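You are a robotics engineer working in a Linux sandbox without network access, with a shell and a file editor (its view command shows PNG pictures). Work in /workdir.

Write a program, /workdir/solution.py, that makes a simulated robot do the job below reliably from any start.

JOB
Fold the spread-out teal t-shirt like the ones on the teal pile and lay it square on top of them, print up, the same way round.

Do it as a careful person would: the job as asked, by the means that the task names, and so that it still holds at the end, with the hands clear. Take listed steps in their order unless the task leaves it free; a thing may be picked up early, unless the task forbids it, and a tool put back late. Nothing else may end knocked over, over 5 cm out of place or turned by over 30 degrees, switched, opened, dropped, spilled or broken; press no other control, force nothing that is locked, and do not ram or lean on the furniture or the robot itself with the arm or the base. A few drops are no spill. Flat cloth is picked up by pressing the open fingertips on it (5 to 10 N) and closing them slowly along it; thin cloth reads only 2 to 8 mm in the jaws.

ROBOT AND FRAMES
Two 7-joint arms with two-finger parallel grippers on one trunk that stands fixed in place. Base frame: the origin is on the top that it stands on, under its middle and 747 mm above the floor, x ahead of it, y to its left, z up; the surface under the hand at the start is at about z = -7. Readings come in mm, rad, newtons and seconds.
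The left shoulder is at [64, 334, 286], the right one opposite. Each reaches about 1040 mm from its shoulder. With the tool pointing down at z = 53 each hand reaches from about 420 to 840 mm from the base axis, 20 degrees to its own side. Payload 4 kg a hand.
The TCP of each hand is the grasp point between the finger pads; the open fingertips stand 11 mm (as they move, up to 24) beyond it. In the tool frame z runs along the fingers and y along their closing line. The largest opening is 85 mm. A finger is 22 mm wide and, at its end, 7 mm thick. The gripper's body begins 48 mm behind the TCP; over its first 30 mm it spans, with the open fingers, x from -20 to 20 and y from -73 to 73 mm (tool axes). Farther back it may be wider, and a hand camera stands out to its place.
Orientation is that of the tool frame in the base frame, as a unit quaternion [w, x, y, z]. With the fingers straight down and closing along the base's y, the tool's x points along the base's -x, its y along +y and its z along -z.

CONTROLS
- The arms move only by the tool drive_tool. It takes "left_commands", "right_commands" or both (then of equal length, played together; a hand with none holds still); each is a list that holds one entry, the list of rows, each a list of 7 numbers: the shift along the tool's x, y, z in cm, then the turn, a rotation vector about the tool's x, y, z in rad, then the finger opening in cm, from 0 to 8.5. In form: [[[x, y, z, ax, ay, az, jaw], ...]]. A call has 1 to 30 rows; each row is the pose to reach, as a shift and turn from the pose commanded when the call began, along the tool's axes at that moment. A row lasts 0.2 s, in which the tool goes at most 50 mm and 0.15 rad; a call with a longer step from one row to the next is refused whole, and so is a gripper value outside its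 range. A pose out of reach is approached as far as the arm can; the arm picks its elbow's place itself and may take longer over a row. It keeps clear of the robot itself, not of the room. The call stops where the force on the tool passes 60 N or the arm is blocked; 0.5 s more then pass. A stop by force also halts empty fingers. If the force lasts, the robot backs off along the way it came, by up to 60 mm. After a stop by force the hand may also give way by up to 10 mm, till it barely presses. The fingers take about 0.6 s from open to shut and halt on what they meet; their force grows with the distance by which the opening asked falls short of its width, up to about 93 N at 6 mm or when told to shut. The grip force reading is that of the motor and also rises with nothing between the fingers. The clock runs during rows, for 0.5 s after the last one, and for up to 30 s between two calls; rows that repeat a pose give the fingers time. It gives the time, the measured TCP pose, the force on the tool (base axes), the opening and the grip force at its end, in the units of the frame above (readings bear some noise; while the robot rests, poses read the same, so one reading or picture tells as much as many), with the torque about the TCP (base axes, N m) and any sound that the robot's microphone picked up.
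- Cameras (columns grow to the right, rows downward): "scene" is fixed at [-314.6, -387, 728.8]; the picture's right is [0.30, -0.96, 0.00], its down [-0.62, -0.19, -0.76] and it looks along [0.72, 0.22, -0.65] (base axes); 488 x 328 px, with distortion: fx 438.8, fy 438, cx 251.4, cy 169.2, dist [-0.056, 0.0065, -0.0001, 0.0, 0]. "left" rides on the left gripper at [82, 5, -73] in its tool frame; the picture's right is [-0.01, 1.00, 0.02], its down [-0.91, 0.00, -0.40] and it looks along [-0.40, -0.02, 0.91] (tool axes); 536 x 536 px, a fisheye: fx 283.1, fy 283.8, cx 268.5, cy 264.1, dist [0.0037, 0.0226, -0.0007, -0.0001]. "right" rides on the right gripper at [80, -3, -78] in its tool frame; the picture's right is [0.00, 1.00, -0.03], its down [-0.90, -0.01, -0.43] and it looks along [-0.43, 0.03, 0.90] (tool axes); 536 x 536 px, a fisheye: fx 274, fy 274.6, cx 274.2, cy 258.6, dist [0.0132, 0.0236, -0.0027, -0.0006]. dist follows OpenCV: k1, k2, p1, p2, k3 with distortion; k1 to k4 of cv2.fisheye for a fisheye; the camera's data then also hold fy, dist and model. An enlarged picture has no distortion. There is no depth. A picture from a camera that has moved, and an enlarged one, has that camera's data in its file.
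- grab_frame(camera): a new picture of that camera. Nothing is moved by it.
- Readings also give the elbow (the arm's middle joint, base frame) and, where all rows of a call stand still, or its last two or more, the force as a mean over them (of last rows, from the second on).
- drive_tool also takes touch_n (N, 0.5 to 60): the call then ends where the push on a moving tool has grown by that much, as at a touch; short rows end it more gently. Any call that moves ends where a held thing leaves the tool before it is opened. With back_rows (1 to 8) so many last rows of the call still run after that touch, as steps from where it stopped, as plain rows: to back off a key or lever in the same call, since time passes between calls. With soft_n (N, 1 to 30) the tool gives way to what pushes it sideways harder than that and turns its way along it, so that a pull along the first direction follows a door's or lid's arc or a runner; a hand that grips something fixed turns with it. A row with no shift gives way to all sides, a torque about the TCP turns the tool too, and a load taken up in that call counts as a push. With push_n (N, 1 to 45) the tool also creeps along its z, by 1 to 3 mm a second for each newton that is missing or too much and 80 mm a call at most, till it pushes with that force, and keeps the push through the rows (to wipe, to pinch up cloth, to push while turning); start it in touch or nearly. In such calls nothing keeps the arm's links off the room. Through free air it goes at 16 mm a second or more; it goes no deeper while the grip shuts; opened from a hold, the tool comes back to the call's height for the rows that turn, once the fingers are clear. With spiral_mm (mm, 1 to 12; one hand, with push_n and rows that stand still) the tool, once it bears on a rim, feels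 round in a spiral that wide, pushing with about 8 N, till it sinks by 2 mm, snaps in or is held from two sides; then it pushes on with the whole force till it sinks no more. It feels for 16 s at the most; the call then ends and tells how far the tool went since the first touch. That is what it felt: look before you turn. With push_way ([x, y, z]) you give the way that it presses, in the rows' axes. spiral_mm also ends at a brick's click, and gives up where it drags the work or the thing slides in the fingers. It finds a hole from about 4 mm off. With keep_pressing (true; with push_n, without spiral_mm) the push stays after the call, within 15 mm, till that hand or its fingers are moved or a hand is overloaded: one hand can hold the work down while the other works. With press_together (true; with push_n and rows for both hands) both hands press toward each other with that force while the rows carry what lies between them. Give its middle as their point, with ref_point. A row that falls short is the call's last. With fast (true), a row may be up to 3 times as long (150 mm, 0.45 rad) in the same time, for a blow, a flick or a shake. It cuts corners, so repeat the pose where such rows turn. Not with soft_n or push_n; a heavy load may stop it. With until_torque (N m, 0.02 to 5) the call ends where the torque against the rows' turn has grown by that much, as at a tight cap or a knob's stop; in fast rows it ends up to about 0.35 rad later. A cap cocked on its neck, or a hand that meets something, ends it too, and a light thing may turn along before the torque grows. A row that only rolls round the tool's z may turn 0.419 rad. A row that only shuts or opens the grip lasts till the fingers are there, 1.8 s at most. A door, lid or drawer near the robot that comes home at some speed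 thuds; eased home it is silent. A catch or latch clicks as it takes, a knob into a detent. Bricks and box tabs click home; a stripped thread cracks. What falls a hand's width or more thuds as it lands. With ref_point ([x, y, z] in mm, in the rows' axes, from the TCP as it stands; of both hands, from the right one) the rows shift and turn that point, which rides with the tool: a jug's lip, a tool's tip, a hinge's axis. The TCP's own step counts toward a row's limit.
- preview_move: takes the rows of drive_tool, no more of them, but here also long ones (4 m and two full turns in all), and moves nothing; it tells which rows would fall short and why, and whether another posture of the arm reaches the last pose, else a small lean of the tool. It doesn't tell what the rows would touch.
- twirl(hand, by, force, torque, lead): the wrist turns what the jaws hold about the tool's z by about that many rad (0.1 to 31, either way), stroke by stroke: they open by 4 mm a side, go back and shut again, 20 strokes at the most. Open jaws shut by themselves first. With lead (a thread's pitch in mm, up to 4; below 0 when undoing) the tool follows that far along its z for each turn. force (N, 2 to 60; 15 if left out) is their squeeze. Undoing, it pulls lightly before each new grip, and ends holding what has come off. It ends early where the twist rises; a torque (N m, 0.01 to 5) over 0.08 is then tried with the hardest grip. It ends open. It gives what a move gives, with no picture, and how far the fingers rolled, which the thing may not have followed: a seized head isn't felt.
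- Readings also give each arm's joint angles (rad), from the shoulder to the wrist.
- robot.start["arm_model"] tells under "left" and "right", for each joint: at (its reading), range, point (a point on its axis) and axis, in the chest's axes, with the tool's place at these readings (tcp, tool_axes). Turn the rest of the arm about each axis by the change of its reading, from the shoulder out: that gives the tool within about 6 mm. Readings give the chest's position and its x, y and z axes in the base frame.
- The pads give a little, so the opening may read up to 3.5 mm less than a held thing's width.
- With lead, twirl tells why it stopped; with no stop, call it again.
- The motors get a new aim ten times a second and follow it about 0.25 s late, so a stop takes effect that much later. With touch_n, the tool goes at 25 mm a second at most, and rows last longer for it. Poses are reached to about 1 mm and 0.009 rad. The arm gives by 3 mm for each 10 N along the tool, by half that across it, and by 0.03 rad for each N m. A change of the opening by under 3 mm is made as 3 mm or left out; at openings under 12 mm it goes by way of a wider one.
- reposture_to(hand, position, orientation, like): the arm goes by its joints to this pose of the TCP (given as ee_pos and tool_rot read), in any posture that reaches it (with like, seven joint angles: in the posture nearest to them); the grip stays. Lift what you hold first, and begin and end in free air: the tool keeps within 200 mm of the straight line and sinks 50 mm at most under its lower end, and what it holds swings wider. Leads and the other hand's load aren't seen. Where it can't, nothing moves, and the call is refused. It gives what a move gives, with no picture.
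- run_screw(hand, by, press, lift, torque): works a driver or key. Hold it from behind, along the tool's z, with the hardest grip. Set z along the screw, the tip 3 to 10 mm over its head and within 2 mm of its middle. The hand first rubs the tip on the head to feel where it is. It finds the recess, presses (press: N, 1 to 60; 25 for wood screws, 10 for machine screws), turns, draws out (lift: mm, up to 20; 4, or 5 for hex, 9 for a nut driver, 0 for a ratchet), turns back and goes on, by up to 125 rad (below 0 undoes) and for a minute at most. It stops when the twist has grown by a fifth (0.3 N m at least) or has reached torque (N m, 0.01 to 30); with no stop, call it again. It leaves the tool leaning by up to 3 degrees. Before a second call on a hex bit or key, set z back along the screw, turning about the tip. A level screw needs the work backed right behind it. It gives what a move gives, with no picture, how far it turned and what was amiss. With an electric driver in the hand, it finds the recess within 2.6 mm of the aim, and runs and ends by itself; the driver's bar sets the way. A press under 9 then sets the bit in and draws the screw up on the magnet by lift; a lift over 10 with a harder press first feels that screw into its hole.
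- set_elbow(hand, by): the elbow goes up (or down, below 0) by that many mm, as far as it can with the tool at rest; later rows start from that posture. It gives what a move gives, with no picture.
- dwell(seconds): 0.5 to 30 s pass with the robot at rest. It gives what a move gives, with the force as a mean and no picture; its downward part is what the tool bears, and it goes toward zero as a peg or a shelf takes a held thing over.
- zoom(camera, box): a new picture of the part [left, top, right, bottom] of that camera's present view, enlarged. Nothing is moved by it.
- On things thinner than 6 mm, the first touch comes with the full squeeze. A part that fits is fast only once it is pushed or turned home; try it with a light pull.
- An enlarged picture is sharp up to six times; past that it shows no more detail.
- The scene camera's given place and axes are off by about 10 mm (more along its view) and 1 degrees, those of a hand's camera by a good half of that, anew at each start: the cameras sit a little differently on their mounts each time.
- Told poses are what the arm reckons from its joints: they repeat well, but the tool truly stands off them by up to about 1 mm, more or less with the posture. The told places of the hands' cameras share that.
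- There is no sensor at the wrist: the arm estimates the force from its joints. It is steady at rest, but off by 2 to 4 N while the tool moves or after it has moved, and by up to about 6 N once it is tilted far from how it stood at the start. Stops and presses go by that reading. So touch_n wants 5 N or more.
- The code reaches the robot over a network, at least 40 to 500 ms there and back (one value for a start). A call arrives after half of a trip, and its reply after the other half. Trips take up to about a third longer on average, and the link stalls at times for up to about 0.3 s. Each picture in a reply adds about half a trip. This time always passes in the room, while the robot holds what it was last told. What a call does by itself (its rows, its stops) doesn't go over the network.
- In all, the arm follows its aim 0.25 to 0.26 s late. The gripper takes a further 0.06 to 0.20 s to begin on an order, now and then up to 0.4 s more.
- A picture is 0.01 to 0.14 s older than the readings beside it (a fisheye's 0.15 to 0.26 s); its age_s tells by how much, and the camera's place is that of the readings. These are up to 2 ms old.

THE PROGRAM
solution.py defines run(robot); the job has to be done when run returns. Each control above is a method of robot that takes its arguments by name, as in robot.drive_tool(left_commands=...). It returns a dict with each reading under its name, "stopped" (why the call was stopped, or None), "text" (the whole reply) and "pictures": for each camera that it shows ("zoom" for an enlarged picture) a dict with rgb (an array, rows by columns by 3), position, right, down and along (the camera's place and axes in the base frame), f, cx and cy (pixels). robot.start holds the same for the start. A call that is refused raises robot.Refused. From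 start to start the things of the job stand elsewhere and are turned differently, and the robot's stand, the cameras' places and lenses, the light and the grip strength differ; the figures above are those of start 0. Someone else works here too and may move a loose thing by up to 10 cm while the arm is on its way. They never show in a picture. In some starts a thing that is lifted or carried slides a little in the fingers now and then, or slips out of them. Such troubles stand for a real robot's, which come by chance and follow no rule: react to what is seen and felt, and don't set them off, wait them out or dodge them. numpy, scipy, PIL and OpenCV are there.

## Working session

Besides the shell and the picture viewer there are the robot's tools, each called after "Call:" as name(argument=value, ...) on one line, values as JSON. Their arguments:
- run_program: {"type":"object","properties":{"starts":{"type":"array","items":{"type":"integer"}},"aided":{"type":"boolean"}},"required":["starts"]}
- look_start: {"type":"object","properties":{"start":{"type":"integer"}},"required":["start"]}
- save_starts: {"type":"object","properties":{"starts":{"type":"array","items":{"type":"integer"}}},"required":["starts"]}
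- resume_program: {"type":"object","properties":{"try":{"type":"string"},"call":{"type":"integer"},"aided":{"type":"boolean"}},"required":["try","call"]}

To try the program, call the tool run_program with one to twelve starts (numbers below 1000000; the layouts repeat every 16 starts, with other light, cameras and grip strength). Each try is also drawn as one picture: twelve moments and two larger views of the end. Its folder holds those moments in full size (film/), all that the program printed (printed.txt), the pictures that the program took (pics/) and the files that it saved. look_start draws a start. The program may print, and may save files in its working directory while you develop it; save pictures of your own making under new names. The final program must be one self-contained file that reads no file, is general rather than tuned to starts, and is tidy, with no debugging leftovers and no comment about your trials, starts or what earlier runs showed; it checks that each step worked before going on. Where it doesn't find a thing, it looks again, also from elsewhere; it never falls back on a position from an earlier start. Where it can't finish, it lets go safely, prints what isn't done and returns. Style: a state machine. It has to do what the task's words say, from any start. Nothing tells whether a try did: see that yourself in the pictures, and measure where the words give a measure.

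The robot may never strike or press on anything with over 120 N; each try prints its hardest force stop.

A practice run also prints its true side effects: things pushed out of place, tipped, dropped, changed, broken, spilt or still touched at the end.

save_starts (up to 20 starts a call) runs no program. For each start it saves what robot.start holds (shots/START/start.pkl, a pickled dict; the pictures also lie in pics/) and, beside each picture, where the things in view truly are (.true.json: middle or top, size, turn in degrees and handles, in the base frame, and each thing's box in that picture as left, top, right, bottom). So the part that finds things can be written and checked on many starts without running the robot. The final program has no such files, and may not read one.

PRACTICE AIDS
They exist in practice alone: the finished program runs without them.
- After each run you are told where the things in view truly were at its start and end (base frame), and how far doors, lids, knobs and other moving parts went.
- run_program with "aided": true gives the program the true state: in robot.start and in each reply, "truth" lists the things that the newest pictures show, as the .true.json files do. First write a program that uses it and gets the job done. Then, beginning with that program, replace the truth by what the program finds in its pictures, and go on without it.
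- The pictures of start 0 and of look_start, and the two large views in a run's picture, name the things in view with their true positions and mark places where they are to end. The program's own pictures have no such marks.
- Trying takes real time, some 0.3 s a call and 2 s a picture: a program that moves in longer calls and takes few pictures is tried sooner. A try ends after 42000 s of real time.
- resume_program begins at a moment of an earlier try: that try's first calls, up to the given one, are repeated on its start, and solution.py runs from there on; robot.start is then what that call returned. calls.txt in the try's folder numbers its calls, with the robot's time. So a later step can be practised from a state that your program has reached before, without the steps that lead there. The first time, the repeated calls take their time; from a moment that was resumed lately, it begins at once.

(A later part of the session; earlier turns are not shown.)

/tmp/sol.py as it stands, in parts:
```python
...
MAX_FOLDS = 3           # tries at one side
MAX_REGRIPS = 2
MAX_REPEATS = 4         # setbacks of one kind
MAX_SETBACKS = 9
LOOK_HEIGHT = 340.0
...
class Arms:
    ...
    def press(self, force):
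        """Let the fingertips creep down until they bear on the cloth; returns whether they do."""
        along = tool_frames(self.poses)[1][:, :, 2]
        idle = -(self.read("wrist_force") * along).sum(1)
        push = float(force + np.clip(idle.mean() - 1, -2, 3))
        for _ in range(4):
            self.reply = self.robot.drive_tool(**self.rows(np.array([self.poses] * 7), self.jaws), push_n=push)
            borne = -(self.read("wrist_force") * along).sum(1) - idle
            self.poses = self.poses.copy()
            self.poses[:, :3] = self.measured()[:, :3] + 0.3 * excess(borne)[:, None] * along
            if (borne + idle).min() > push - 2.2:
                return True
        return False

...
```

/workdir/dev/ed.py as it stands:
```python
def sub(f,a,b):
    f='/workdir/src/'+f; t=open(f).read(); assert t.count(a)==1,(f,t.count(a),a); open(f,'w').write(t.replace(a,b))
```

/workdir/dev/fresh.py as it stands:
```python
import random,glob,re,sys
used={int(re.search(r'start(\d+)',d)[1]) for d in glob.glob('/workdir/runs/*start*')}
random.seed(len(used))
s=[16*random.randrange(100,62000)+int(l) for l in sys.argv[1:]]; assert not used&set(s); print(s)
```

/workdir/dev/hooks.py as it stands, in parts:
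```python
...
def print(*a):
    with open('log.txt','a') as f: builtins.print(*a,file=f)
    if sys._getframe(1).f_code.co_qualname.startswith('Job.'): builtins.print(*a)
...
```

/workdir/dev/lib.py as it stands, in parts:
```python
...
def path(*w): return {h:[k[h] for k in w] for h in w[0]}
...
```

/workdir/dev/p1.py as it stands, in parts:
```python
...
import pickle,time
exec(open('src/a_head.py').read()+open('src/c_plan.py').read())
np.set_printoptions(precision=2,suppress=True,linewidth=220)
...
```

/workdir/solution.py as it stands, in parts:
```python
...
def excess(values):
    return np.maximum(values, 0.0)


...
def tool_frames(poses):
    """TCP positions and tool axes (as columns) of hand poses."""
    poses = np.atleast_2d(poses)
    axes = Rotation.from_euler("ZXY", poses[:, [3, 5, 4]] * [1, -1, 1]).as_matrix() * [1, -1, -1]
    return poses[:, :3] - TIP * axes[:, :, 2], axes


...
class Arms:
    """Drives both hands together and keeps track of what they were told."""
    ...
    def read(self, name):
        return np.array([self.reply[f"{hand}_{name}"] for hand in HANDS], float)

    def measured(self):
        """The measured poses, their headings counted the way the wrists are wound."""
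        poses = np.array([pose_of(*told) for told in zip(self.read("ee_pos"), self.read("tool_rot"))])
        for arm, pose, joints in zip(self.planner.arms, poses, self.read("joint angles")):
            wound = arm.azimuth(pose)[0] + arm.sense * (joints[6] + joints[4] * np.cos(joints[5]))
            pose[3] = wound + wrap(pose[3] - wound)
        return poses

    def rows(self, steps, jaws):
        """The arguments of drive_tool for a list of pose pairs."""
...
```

View /workdir/pics/m.png

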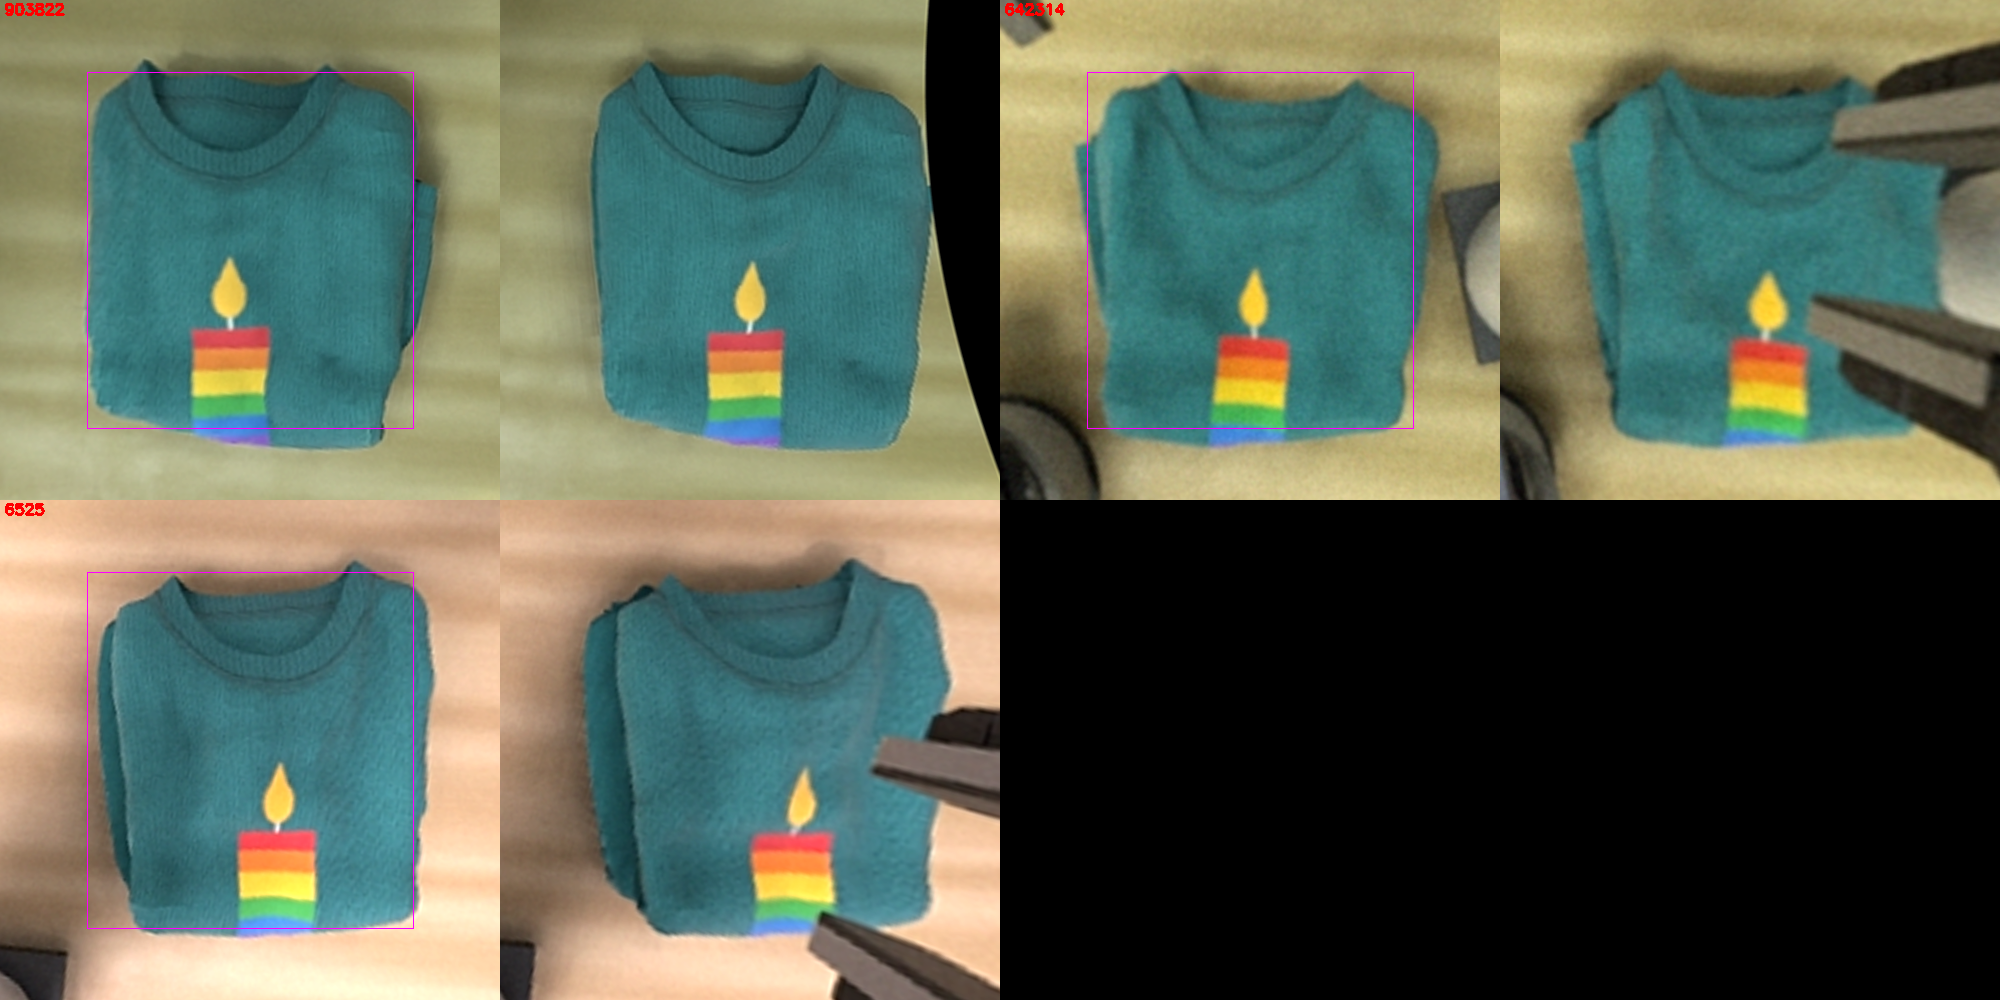

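```bash
cd /workdir && cat src/[a-e]_*.py > solution.py && cat >> solution.py <<'E'


def run(robot):
    a = Arms(robot)
    np.set_printoptions(precision=1, suppress=True)
    along = tool_frames(a.poses)[1][:, :, 2]
    idle = -(a.read("wrist_force") * along).sum(1)
    print("poses", a.poses, "idle", idle, a.read("wrist_force"))
    push = float(7 + np.clip(idle.mean() - 1, -2, 3))
    for _ in range(6):
        a.reply = robot.drive_tool(**a.rows(np.array([a.poses] * 7), a.jaws), push_n=push)
        borne = -(a.read("wrist_force") * along).sum(1) - idle
        a.poses = a.poses.copy()
        a.poses[:, :3] = a.measured()[:, :3] + 0.3 * excess(borne)[:, None] * along
        print(round(push, 1), "read", borne + idle, "z", a.measured()[:, 2], a.read("wrist_force").ravel(), a.reply["stopped"])
    print(a.reply["text"][:900])
E
```

```text
(no output)
```

Call:
resume_program(try="046_start465262", call=33)

```text
start 465262: the program ran to its end; ended at 75 s after 6 calls; force stops 0; side effects: club tee is still touched; picture: runs/047_start465262/film.png
truly, at the start (base frame, mm): teal t-shirt middle [225.0, -115.0, -6.0], its own corners (two of the hem, then the upper outer ends) [[5.0, -169.0, -7.0], [212.0, -341.0, -4.0], [441.0, -181.0, -6.0], [120.0, 86.0, -6.0]], the middle of its top edge [327.0, 9.0, -7.0], 100% lying open; folded teal t-shirt middle [390.0, -467.0, 21.0], turned -56.0 degrees; folded teal t-shirt middle [393.0, -476.0, 1.0], turned -59.0 degrees
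truly, at the end (base frame, mm): teal t-shirt middle [224.0, -115.0, -6.0], its own corners (two of the hem, then the upper outer ends) [[4.0, -169.0, -7.0], [212.0, -341.0, -4.0], [441.0, -181.0, -5.0], [120.0, 86.0, -5.0]], the middle of its top edge [327.0, 9.0, -7.0], 100% lying open; large beaker middle [264.0, 406.0, 40.0], turned -77.0 degrees; folded teal t-shirt middle [390.0, -467.0, 21.0], turned -56.0 degrees; folded teal t-shirt middle [393.0, -476.0, 1.0], turned -59.0 degrees
poses [[ 246.8   23.7   22.5   -2.3   -0.    -0. ]
 [  76.9 -187.3   20.5    0.9    0.4    0. ]] idle [-0.8  2.3] [[-0.6  0.  -0.8]
 [-0.4  0.2  2.5]]
6.7 read [-1.1  1.2] z [ 3.1 15.6] [-0.7  0.9 -1.1 -1.9  2.7  0.9] None
6.7 read [7.1 3.2] z [-5.8 10.2] [-0.4  0.   7.1  0.   2.2  2.8] None
6.7 read [7.  1.7] z [-5.8  5.6] [-0.5  0.3  7.   0.2  0.8  1.5] None
6.7 read [7.1 3.4] z [-5.8  0. ] [-0.4  0.   7.1  0.6  0.6  3.3] None
6.7 read [5.  6.1] z [-5.7 -1.5] [-0.2 -0.1  5.  -0.2  0.8  6.4] None
6.7 read [7.  3.9] z [-5.8 -1.5] [-0.6  0.2  7.  -0.2  0.2  4.2] None
clock: 74.6
left_ee_pos: [247.6, 22.8, 17.2]
left_tool_rot: [-0.007, -0.427, 0.904, -0.005]
left_wrist_force: [-0.6, 0.2, 7.0]
left_mean force: [-0.64, 0.15, 6.89]
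left_moment: [0.26, 0.09, -0.09]
left_gripper_width: 26.1
left_grip_force: 0.6
left_joint angles: [0.93, 0.648, -0.105, 2.154, 0.148, 0.339, 1.107]
left_elbow: [216.0, 129.9, 622.1]
right_ee_pos: [76.3, -187.6, 19.6]
right_tool_rot: [0.088, 0.885, 0.418, -0.185]
right_wrist_force: [-0.2, 0.2, 4.2]
right_mean force: [0.19, 0.48, 6.3]
right_moment: [0.14, 0.03, 0.13]
right_gripper_width: 26.4
right_grip_force: 0.2
right_joint angles: [1.016, 0.684, -0.23, 2.478, 0.028, 0.386, -0.37]
right_elbow: [204.0, -108.0, 613.0]
left joints allow a turn about the tool's z of: [2.967, -5.585]
right joints allow a turn about the tool's z of: [3.84, -5.236]
chest position: [0.1, -0.0, 285.7]
chest axes: [[1.0, 0.0, 0.0001], [0.0, 1.0, 0.0], [
```

```bash
cd /workdir && cp solution.py dev/probe_press.py && cp dev/final_v5.py solution.py && md5sum solution.py
```

```text
3992b6d77ba56b96ee59192e2527589b  solution.py
```

```bash
cd /workdir && cat > /tmp/e.py <<'E'
import sys; sys.path.insert(0,'/workdir/dev')
from ed import sub
sub('a_head.py','MAX_REGRIPS = 2\n','MAX_REGRIPS = 2\nMAX_CREEPS = 8          # calls in which the fingertips may feel for the table\n')
sub('d_motion.py','''        for _ in range(4):
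            self.reply = self.robot.drive_tool(**self.rows(np.array''','''        for _ in range(MAX_CREEPS):
            self.reply = self.robot.drive_tool(**self.rows(np.array''')
E
python3 /tmp/e.py && cat src/[a-e]_*.py > solution.py && cp solution.py /tmp/sol.py && cp solution.py dev/final_v6.py && diff dev/final_v5.py solution.py; python3 -c "import solution"; md5sum solution.py; grep -n "open(\|truth\|imwrite\|pickle\|np.load" solution.py; grep -n "print(" solution.py; python3 dev/fresh.py 0 1 3 5 6 8 9 10 11 13 14
```

```text
51a52
> MAX_CREEPS = 8          # calls in which the fingertips may feel for the table
808c809
<         for _ in range(4):
---
>         for _ in range(MAX_CREEPS):
7e0a9db6bcbe758c6156aa2d1817a246  solution.py
353:        flat = np.where(across > 0, self.lies_open(1), self.lies_open(-1))
379:    def lies_open(self, side):
878:                print(f"{state.name}: {trouble}")
1172:        print("Not done: " + "; ".join(found) if found else "The shirt lies folded on the pile.")
1185:        print(f"Not done: the shirt is not {left} on the pile ({self.setbacks[-1]}).")
[360512, 694657, 436323, 907173, 576006, 812536, 472553, 115386, 497403, 717053, 128254]
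```

Call:
run_program(starts=[465262,360512,694657,436323,907173,576006,812536,472553,115386,497403,717053,128254])

```text
start 465262: the program ran to its end; ended at 190 s after 84 calls; force stops 0; side effects: none; picture: runs/048_start465262/film.png
truly, at the start (base frame, mm): teal t-shirt middle [225.0, -115.0, -6.0], its own corners (two of the hem, then the upper outer ends) [[5.0, -169.0, -7.0], [212.0, -341.0, -4.0], [441.0, -181.0, -6.0], [120.0, 86.0, -6.0]], the middle of its top edge [327.0, 9.0, -7.0], 100% lying open; folded teal t-shirt middle [390.0, -467.0, 21.0], turned -56.0 degrees; folded teal t-shirt middle [393.0, -476.0, 1.0], turned -59.0 degrees
truly, at the end (base frame, mm): teal t-shirt middle [394.0, -469.0, 44.0], its own corners (two of the hem, then the upper outer ends) [[428.0, -399.0, 51.0], [473.0, -469.0, 38.0], [417.0, -409.0, 52.0], [442.0, -452.0, 37.0]], the middle of its top edge [468.0, -427.0, 35.0], 28% lying open; folded teal t-shirt middle [390.0, -467.0, 21.0], turned -56.0 degrees; folded teal t-shirt middle [393.0, -476.0, 1.0], turned -59.0 degrees; large beaker middle [264.0, 406.0, 40.0], turned -77.0 degrees
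The shirt lies folded on the pile.

start 360512: the program ran to its end; ended at 194 s after 82 calls; force stops 0; side effects: none; picture: runs/048_start360512/film.png
truly, at the start (base frame, mm): teal t-shirt middle [250.0, -95.0, -4.0], its own corners (two of the hem, then the upper outer ends) [[103.0, 78.0, -5.0], [42.0, -184.0, -2.0], [288.0, -318.0, -4.0], [383.0, 89.0, -4.0]], the middle of its top edge [407.0, -131.0, -5.0], 100% lying open; folded teal t-shirt middle [221.0, -523.0, 23.0], turned -83.0 degrees; folded teal t-shirt middle [219.0, -533.0, 3.0], turned -85.0 degrees
truly, at the end (base frame, mm): teal t-shirt middle [211.0, -530.0, 48.0], its own corners (two of the hem, then the upper outer ends) [[277.0, -486.0, 41.0], [292.0, -538.0, 39.0], [229.0, -502.0, 48.0], [240.0, -593.0, 45.0]], the middle of its top edge [295.0, -518.0, 35.0], 25% lying open; folded teal t-shirt middle [221.0, -523.0, 23.0], turned -83.0 degrees; folded teal t-shirt middle [219.0, -533.0, 3.0], turned -85.0 degrees
The shirt lies folded on the pile.

start 694657: the program ran to its end; ended at 220 s after 82 calls; force stops 0; side effects: none; picture: runs/048_start694657/film.png
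truly, at the start (base frame, mm): teal t-shirt middle [274.0, -96.0, -5.0], its own corners (two of the hem, then the upper outer ends) [[58.0, -164.0, -6.0], [276.0, -322.0, -3.0], [495.0, -148.0, -5.0], [157.0, 98.0, -5.0]], the middle of its top edge [369.0, 34.0, -6.0], 100% lying open; folded teal t-shirt middle [384.0, -491.0, 22.0], turned -58.0 degrees; folded teal t-shirt middle [386.0, -501.0, 2.0], turned -61.0 degrees; pigment bottle middle [497.0, -756.0, 44.0], turned -65.0 degrees
truly, at the end (base frame, mm): teal t-shirt middle [384.0, -492.0, 46.0], its own corners (two of the hem, then the upper outer ends) [[428.0, -451.0, 50.0], [446.0, -461.0, 39.0], [386.0, -445.0, 46.0], [449.0, -498.0, 55.0]], the middle of its top edge [447.0, -449.0, 34.0], 25% lying open; folded teal t-shirt middle [382.0, -492.0, 22.0], turned -58.0 degrees; folded teal t-shirt middle [384.0, -501.0, 2.0], turned -60.0 degrees; pigment bottle middle [497.0, -756.0, 44.0], turned -65.0 degrees
The shirt lies folded on the pile.

start 436323: the program ran to its end; ended at 195 s after 86 calls; force stops 0; side effects: none; picture: runs/048_start436323/film.png
truly, at the start (base frame, mm): teal t-shirt middle [274.0, -64.0, -4.0], its own corners (two of the hem, then the upper outer ends) [[68.0, 30.0, -5.0], [125.0, -233.0, -2.0], [404.0, -249.0, -4.0], [316.0, 159.0, -4.0]], the middle of its top edge [431.0, -30.0, -5.0], 100% lying open; folded teal t-shirt middle [264.0, -435.0, 23.0], turned -79.0 degrees; folded teal t-shirt middle [263.0, -445.0, 3.0], turned -81.0 degrees; kitchen roll middle [569.0, -601.0, 108.0], turned -107.0 degrees
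truly, at the end (base frame, mm): teal t-shirt middle [257.0, -436.0, 49.0], its own corners (two of the hem, then the upper outer ends) [[339.0, -410.0, 41.0], [305.0, -443.0, 46.0], [276.0, -388.0, 56.0], [305.0, -450.0, 50.0]], the middle of its top edge [340.0, -403.0, 46.0], 27% lying open; folded teal t-shirt middle [264.0, -435.0, 23.0], turned -79.0 degrees; folded teal t-shirt middle [263.0, -445.0, 3.0], turned -81.0 degrees; kitchen roll middle [569.0, -601.0, 108.0], turned -107.0 degrees
The shirt lies folded on the pile.

start 907173: the program ran to its end; ended at 204 s after 85 calls; force stops 0; side effects: none; picture: runs/048_start907173/film.png
truly, at the start (base frame, mm): teal t-shirt middle [245.0, -82.0, 2.0], its own corners (two of the hem, then the upper outer ends) [[30.0, -153.0, 1.0], [251.0, -308.0, 4.0], [466.0, -130.0, 3.0], [124.0, 110.0, 3.0]], the middle of its top edge [337.0, 50.0, 1.0], 100% lying open; folded teal t-shirt middle [417.0, -434.0, 30.0], turned -49.0 degrees; folded teal t-shirt middle [420.0, -443.0, 9.0], turned -51.0 degrees; spray bottle middle [696.0, -287.0, 134.0], turned 105.0 degrees; kitchen roll middle [758.0, -464.0, 114.0], turned 115.0 degrees
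truly, at the end (base frame, mm): teal t-shirt middle [412.0, -439.0, 53.0], its own corners (two of the hem, then the upper outer ends) [[455.0, -382.0, 56.0], [474.0, -395.0, 52.0], [409.0, -379.0, 50.0], [446.0, -439.0, 53.0]], the middle of its top edge [477.0, -377.0, 45.0], 27% lying open; folded teal t-shirt middle [417.0, -434.0, 30.0], turned -49.0 degrees; folded teal t-shirt middle [420.0, -443.0, 9.0], turned -51.0 degrees; spray bottle middle [696.0, -287.0, 134.0], turned 105.0 degrees; kitchen roll middle [758.0, -464.0, 114.0], turned 115.0 degrees
The shirt lies folded on the pile.

start 576006: the program ran to its end; ended at 225 s after 87 calls; force stops 0; side effects: none; picture: runs/048_start576006/film.png
truly, at the start (base frame, mm): teal t-shirt middle [274.0, -159.0, 0.0], its own corners (two of the hem, then the upper outer ends) [[60.0, -85.0, 0.0], [141.0, -342.0, 2.0], [421.0, -331.0, 1.0], [295.0, 67.0, 1.0]], the middle of its top edge [428.0, -110.0, 0.0], 100% lying open; folded teal t-shirt middle [225.0, -512.0, 28.0], turned -83.0 degrees; folded teal t-shirt middle [223.0, -522.0, 8.0], turned -86.0 degrees; spray bottle middle [591.0, -521.0, 133.0], turned -153.0 degrees; large beaker middle [518.0, -667.0, 47.0], turned 110.0 degrees
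truly, at the end (base frame, mm): teal t-shirt middle [219.0, -515.0, 53.0], its own corners (two of the hem, then the upper outer ends) [[282.0, -500.0, 42.0], [295.0, -529.0, 42.0], [238.0, -470.0, 59.0], [245.0, -562.0, 53.0]], the middle of its top edge [300.0, -508.0, 40.0], 23% lying open; folded teal t-shirt middle [225.0, -512.0, 28.0], turned -83.0 degrees; folded teal t-shirt middle [223.0, -522.0, 8.0], turned -86.0 degrees; large beaker middle [518.0, -667.0, 47.0], turned 110.0 degrees; spray bottle middle [591.0, -521.0, 133.0], turned -153.0 degrees
The shirt lies folded on the pile.

start 812536: the program ran to its end; ended at 203 s after 86 calls; force stops 0; side effects: none; picture: runs/048_start812536/film.png
truly, at the start (base frame, mm): teal t-shirt middle [273.0, -147.0, 2.0], its own corners (two of the hem, then the upper outer ends) [[51.0, -101.0, 2.0], [164.0, -345.0, 4.0], [440.0, -300.0, 3.0], [265.0, 80.0, 3.0]], the middle of its top edge [419.0, -80.0, 1.0], 100% lying open; folded teal t-shirt middle [276.0, -506.0, 30.0], turned -75.0 degrees; folded teal t-shirt middle [275.0, -515.0, 10.0], turned -78.0 degrees; spray bottle middle [531.0, -727.0, 135.0], turned -129.0 degrees
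truly, at the end (base frame, mm): teal t-shirt middle [271.0, -511.0, 53.0], its own corners (two of the hem, then the upper outer ends) [[348.0, -459.0, 49.0], [348.0, -534.0, 49.0], [307.0, -470.0, 58.0], [326.0, -515.0, 46.0]], the middle of its top edge [354.0, -485.0, 48.0], 29% lying open; folded teal t-shirt middle [276.0, -506.0, 30.0], turned -75.0 degrees; folded teal t-shirt middle [275.0, -515.0, 10.0], turned -78.0 degrees; large beaker middle [198.0, -820.0, 48.0], turned 117.0 degrees; spray bottle middle [531.0, -727.0, 135.0], turned -129.0 degrees
The shirt lies folded on the pile.

start 472553: the program ran to its end; ended at 211 s after 86 calls; force stops 0; side effects: none; picture: runs/048_start472553/film.png
truly, at the start (base frame, mm): teal t-shirt middle [230.0, -115.0, -6.0], its own corners (two of the hem, then the upper outer ends) [[8.0, -158.0, -6.0], [206.0, -340.0, -4.0], [443.0, -191.0, -5.0], [135.0, 91.0, -5.0]], the middle of its top edge [339.0, 4.0, -6.0], 100% lying open; folded teal t-shirt middle [335.0, -471.0, 22.0], turned -54.0 degrees; folded teal t-shirt middle [337.0, -480.0, 2.0], turned -57.0 degrees; kitchen roll middle [652.0, -316.0, 107.0], turned 41.0 degrees
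truly, at the end (base frame, mm): teal t-shirt middle [330.0, -476.0, 46.0], its own corners (two of the hem, then the upper outer ends) [[380.0, -422.0, 39.0], [399.0, -459.0, 47.0], [338.0, -425.0, 53.0], [388.0, -493.0, 41.0]], the middle of its top edge [395.0, -421.0, 35.0], 27% lying open; folded teal t-shirt middle [335.0, -471.0, 22.0], turned -54.0 degrees; folded teal t-shirt middle [337.0, -480.0, 2.0], turned -57.0 degrees; kitchen roll middle [652.0, -316.0, 107.0], turned 41.0 degrees
The shirt lies folded on the pile.

start 115386: the program ran to its end; ended at 244 s after 104 calls; force stops 0; side effects: none; picture: runs/048_start115386/film.png
truly, at the start (base frame, mm): teal t-shirt middle [294.0, 199.0, -3.0], its own corners (two of the hem, then the upper outer ends) [[155.0, 378.0, -3.0], [83.0, 119.0, -1.0], [322.0, -26.0, -2.0], [435.0, 376.0, -2.0]], the middle of its top edge [449.0, 155.0, -3.0], 100% lying open; folded teal t-shirt middle [100.0, -168.0, 25.0], turned -102.0 degrees; folded teal t-shirt middle [95.0, -176.0, 5.0], turned -105.0 degrees
truly, at the end (base frame, mm): teal t-shirt middle [102.0, -170.0, 49.0], its own corners (two of the hem, then the upper outer ends) [[181.0, -137.0, 43.0], [167.0, -196.0, 48.0], [145.0, -148.0, 47.0], [135.0, -189.0, 48.0]], the middle of its top edge [181.0, -205.0, 39.0], 29% lying open; folded teal t-shirt middle [100.0, -168.0, 25.0], turned -102.0 degrees; folded teal t-shirt middle [95.0, -176.0, 5.0], turned -105.0 degrees
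LIFT: the shirt has moved
The shirt lies folded on the pile.

start 497403: the program ran to its end; ended at 246 s after 87 calls; force stops 0; side effects: none; picture: runs/048_start497403/film.png
truly, at the start (base frame, mm): teal t-shirt middle [279.0, -6.0, 2.0], its own corners (two of the hem, then the upper outer ends) [[79.0, 100.0, 2.0], [120.0, -166.0, 4.0], [398.0, -199.0, 3.0], [334.0, 214.0, 3.0]], the middle of its top edge [439.0, 19.0, 2.0], 100% lying open; spray bottle middle [567.0, -590.0, 135.0], turned 94.0 degrees; folded teal t-shirt middle [266.0, -409.0, 30.0], turned -75.0 degrees; folded teal t-shirt middle [266.0, -418.0, 10.0], turned -77.0 degrees
truly, at the end (base frame, mm): teal t-shirt middle [266.0, -415.0, 53.0], its own corners (two of the hem, then the upper outer ends) [[344.0, -383.0, 43.0], [364.0, -424.0, 48.0], [272.0, -371.0, 53.0], [295.0, -466.0, 52.0]], the middle of its top edge [346.0, -391.0, 55.0], 24% lying open; folded teal t-shirt middle [266.0, -409.0, 30.0], turned -75.0 degrees; folded teal t-shirt middle [266.0, -418.0, 10.0], turned -77.0 degrees; spray bottle middle [567.0, -590.0, 135.0], turned 94.0 degrees
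The shirt lies folded on the pile.

start 717053: the program ran to its end; ended at 213 s after 83 calls; force stops 0; side effects: none; picture: runs/048_start717053/film.png
truly, at the start (base frame, mm): teal t-shirt middle [296.0, -75.0, -5.0], its own corners (two of the hem, then the upper outer ends) [[91.0, 21.0, -5.0], [144.0, -243.0, -3.0], [423.0, -263.0, -4.0], [341.0, 147.0, -4.0]], the middle of its top edge [454.0, -44.0, -5.0], 100% lying open; spray bottle middle [606.0, -508.0, 128.0], turned 168.0 degrees; folded teal t-shirt middle [242.0, -472.0, 23.0], turned -84.0 degrees; folded teal t-shirt middle [239.0, -481.0, 3.0], turned -87.0 degrees
truly, at the end (base frame, mm): teal t-shirt middle [237.0, -475.0, 47.0], its own corners (two of the hem, then the upper outer ends) [[311.0, -449.0, 38.0], [299.0, -488.0, 42.0], [275.0, -440.0, 53.0], [266.0, -501.0, 52.0]], the middle of its top edge [323.0, -464.0, 35.0], 27% lying open; folded teal t-shirt middle [242.0, -472.0, 23.0], turned -84.0 degrees; folded teal t-shirt middle [239.0, -481.0, 3.0], turned -87.0 degrees; spray bottle middle [606.0, -508.0, 128.0], turned 168.0 degrees
The shirt lies folded on the pile.

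start 128254: the program ran to its end; ended at 198 s after 82 calls; force stops 0; side effects: none; picture: runs/048_start128254/film.png
truly, at the start (base frame, mm): teal t-shirt middle [225.0, -115.0, -6.0], its own corners (two of the hem, then the upper outer ends) [[5.0, -169.0, -7.0], [212.0, -341.0, -4.0], [441.0, -181.0, -6.0], [120.0, 86.0, -6.0]], the middle of its top edge [327.0, 9.0, -7.0], 100% lying open; folded teal t-shirt middle [390.0, -467.0, 21.0], turned -56.0 degrees; folded teal t-shirt middle [393.0, -476.0, 1.0], turned -59.0 degrees
truly, at the end (base frame, mm): teal t-shirt middle [391.0, -465.0, 44.0], its own corners (two of the hem, then the upper outer ends) [[431.0, -389.0, 37.0], [463.0, -440.0, 37.0], [395.0, -411.0, 51.0], [440.0, -474.0, 51.0]], the middle of its top edge [459.0, -418.0, 33.0], 26% lying open; folded teal t-shirt middle [390.0, -467.0, 21.0], turned -56.0 degrees; folded teal t-shirt middle [393.0, -476.0, 1.0], turned -59.0 degrees; large beaker middle [264.0, 406.0, 40.0], turned -77.0 degrees
The shirt lies folded on the pile.
```

```bash
cd /workdir && md5sum solution.py dev/final_v6.py runs/048_start128254/solution.py && cp solution.py /tmp/sol.py && python3 dev/judge.py runs/048_start{465262,360512,694657,436323,907173,576006,812536,472553,115386,497403,717053,128254}
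```

```text
7e0a9db6bcbe758c6156aa2d1817a246  solution.py
7e0a9db6bcbe758c6156aa2d1817a246  dev/final_v6.py
7e0a9db6bcbe758c6156aa2d1817a246  runs/048_start128254/solution.py
465262 L 14 first +1 66 64 68 > 69 69 72 | 67 62 66 end [-89, 94, -91, 84] flame shift [ 14. -10.] turn -8 dz 27
360512 L 0 first +1 65 68 71 > 66 64 65 | 63 67 68 end [-98, 87, -81, 77] flame shift [  7. -12.] turn 3 dz 30
694657 L 1 first -1 72 71 74 > 59 64 71 | 70 71 69 end [-85, 90, -81, 82] flame shift [ 13. -10.] turn -1 dz 31
436323 L 3 first +1 65 64 68 > 66 68 72 | 66 74 73 end [-85, 93, -83, 90] flame shift [8. 1.] turn 6 dz 32
907173 L 5 first -1 63 69 74 > 70 69 71 | 61 65 67 end [-92, 93, -79, 80] flame shift [10. -3.] turn -2 dz 34
576006 L 6 first +1 64 64 67 > 62 62 65 | 61 63 66 end [-89, 84, -77, 75] flame shift [ 10. -10.] turn 1 dz 31
812536 L 8 first +1 71 68 70 > 70 70 74 | 72 76 77 end [-94, 94, -92, 88] flame shift [ 6. -5.] turn -1 dz 26
472553 L 9 first +1 66 65 68 > 63 63 63 | 64 70 75 end [-93, 92, -79, 83] flame shift [ 9. -2.] turn 2 dz 31
115386 L 10 first -1 75 74 77 > 57 66 73 | 76 74 72 end [-86, 101, -95, 87] flame shift [ 14. -14.] turn -7 dz 35
497403 L 11 first +1 72 70 68 > 67 64 64 | 64 66 69 end [-82, 97, -84, 76] flame shift [ 6. -8.] turn -2 dz 34
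717053 L 13 first +1 70 69 69 > 66 69 72 | 69 71 68 end [-89, 94, -83, 81] flame shift [ 13. -11.] turn -2 dz 28
128254 L 14 first +1 61 63 66 > 68 66 70 | 59 66 68 end [-84, 94, -77, 81] flame shift [13. -7.] turn -4 dz 25
```

View /workdir/pics/m.png

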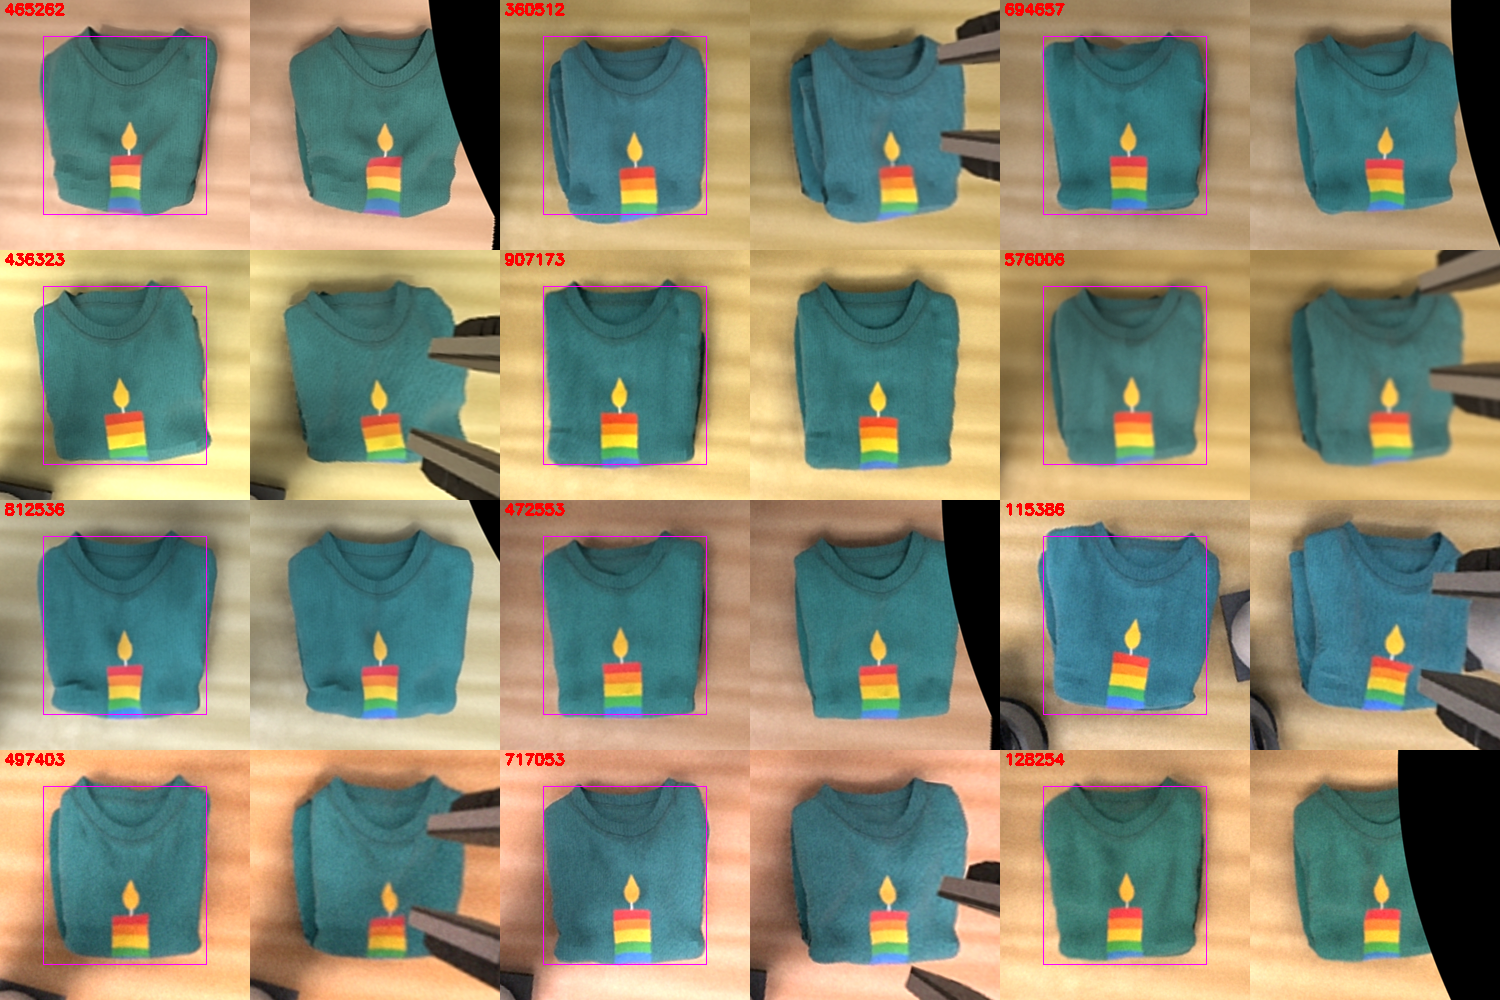

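```bash
cd /workdir && python3 dev/judge_big.py runs/048_start115386 runs/048_start436323 >/dev/null; rm -rf __pycache__; md5sum solution.py
```

```text
7e0a9db6bcbe758c6156aa2d1817a246  solution.py
```

View /workdir/pics/m.png

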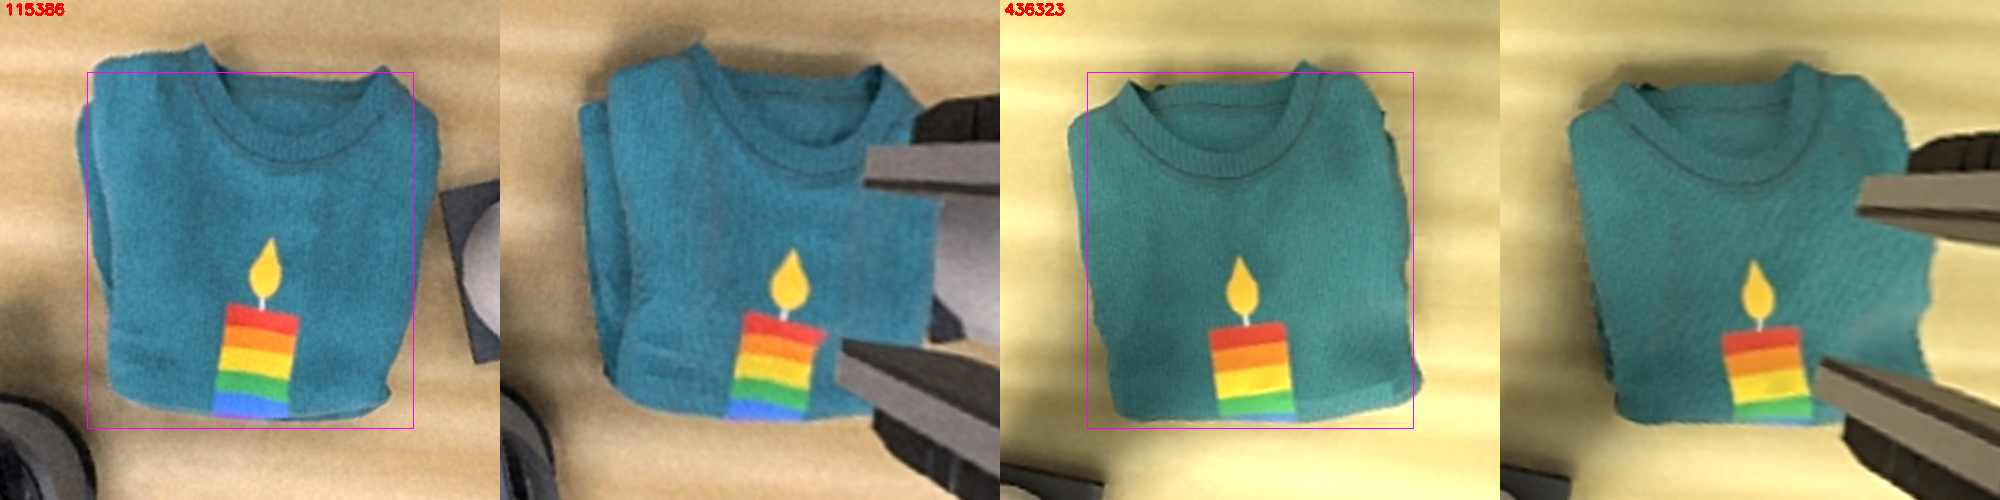

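View /workdir/runs/048_start115386/film.png

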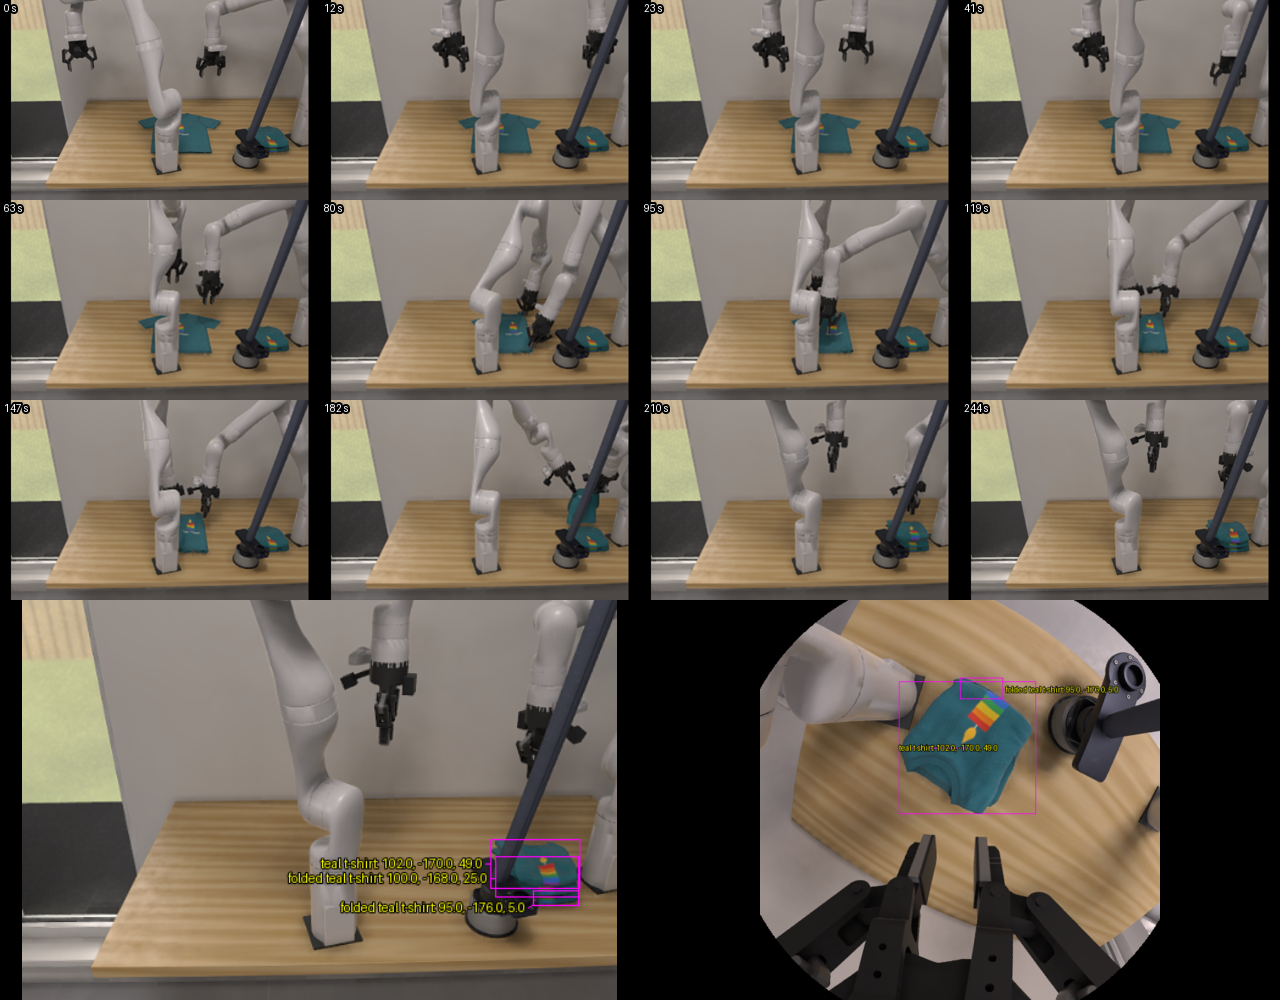

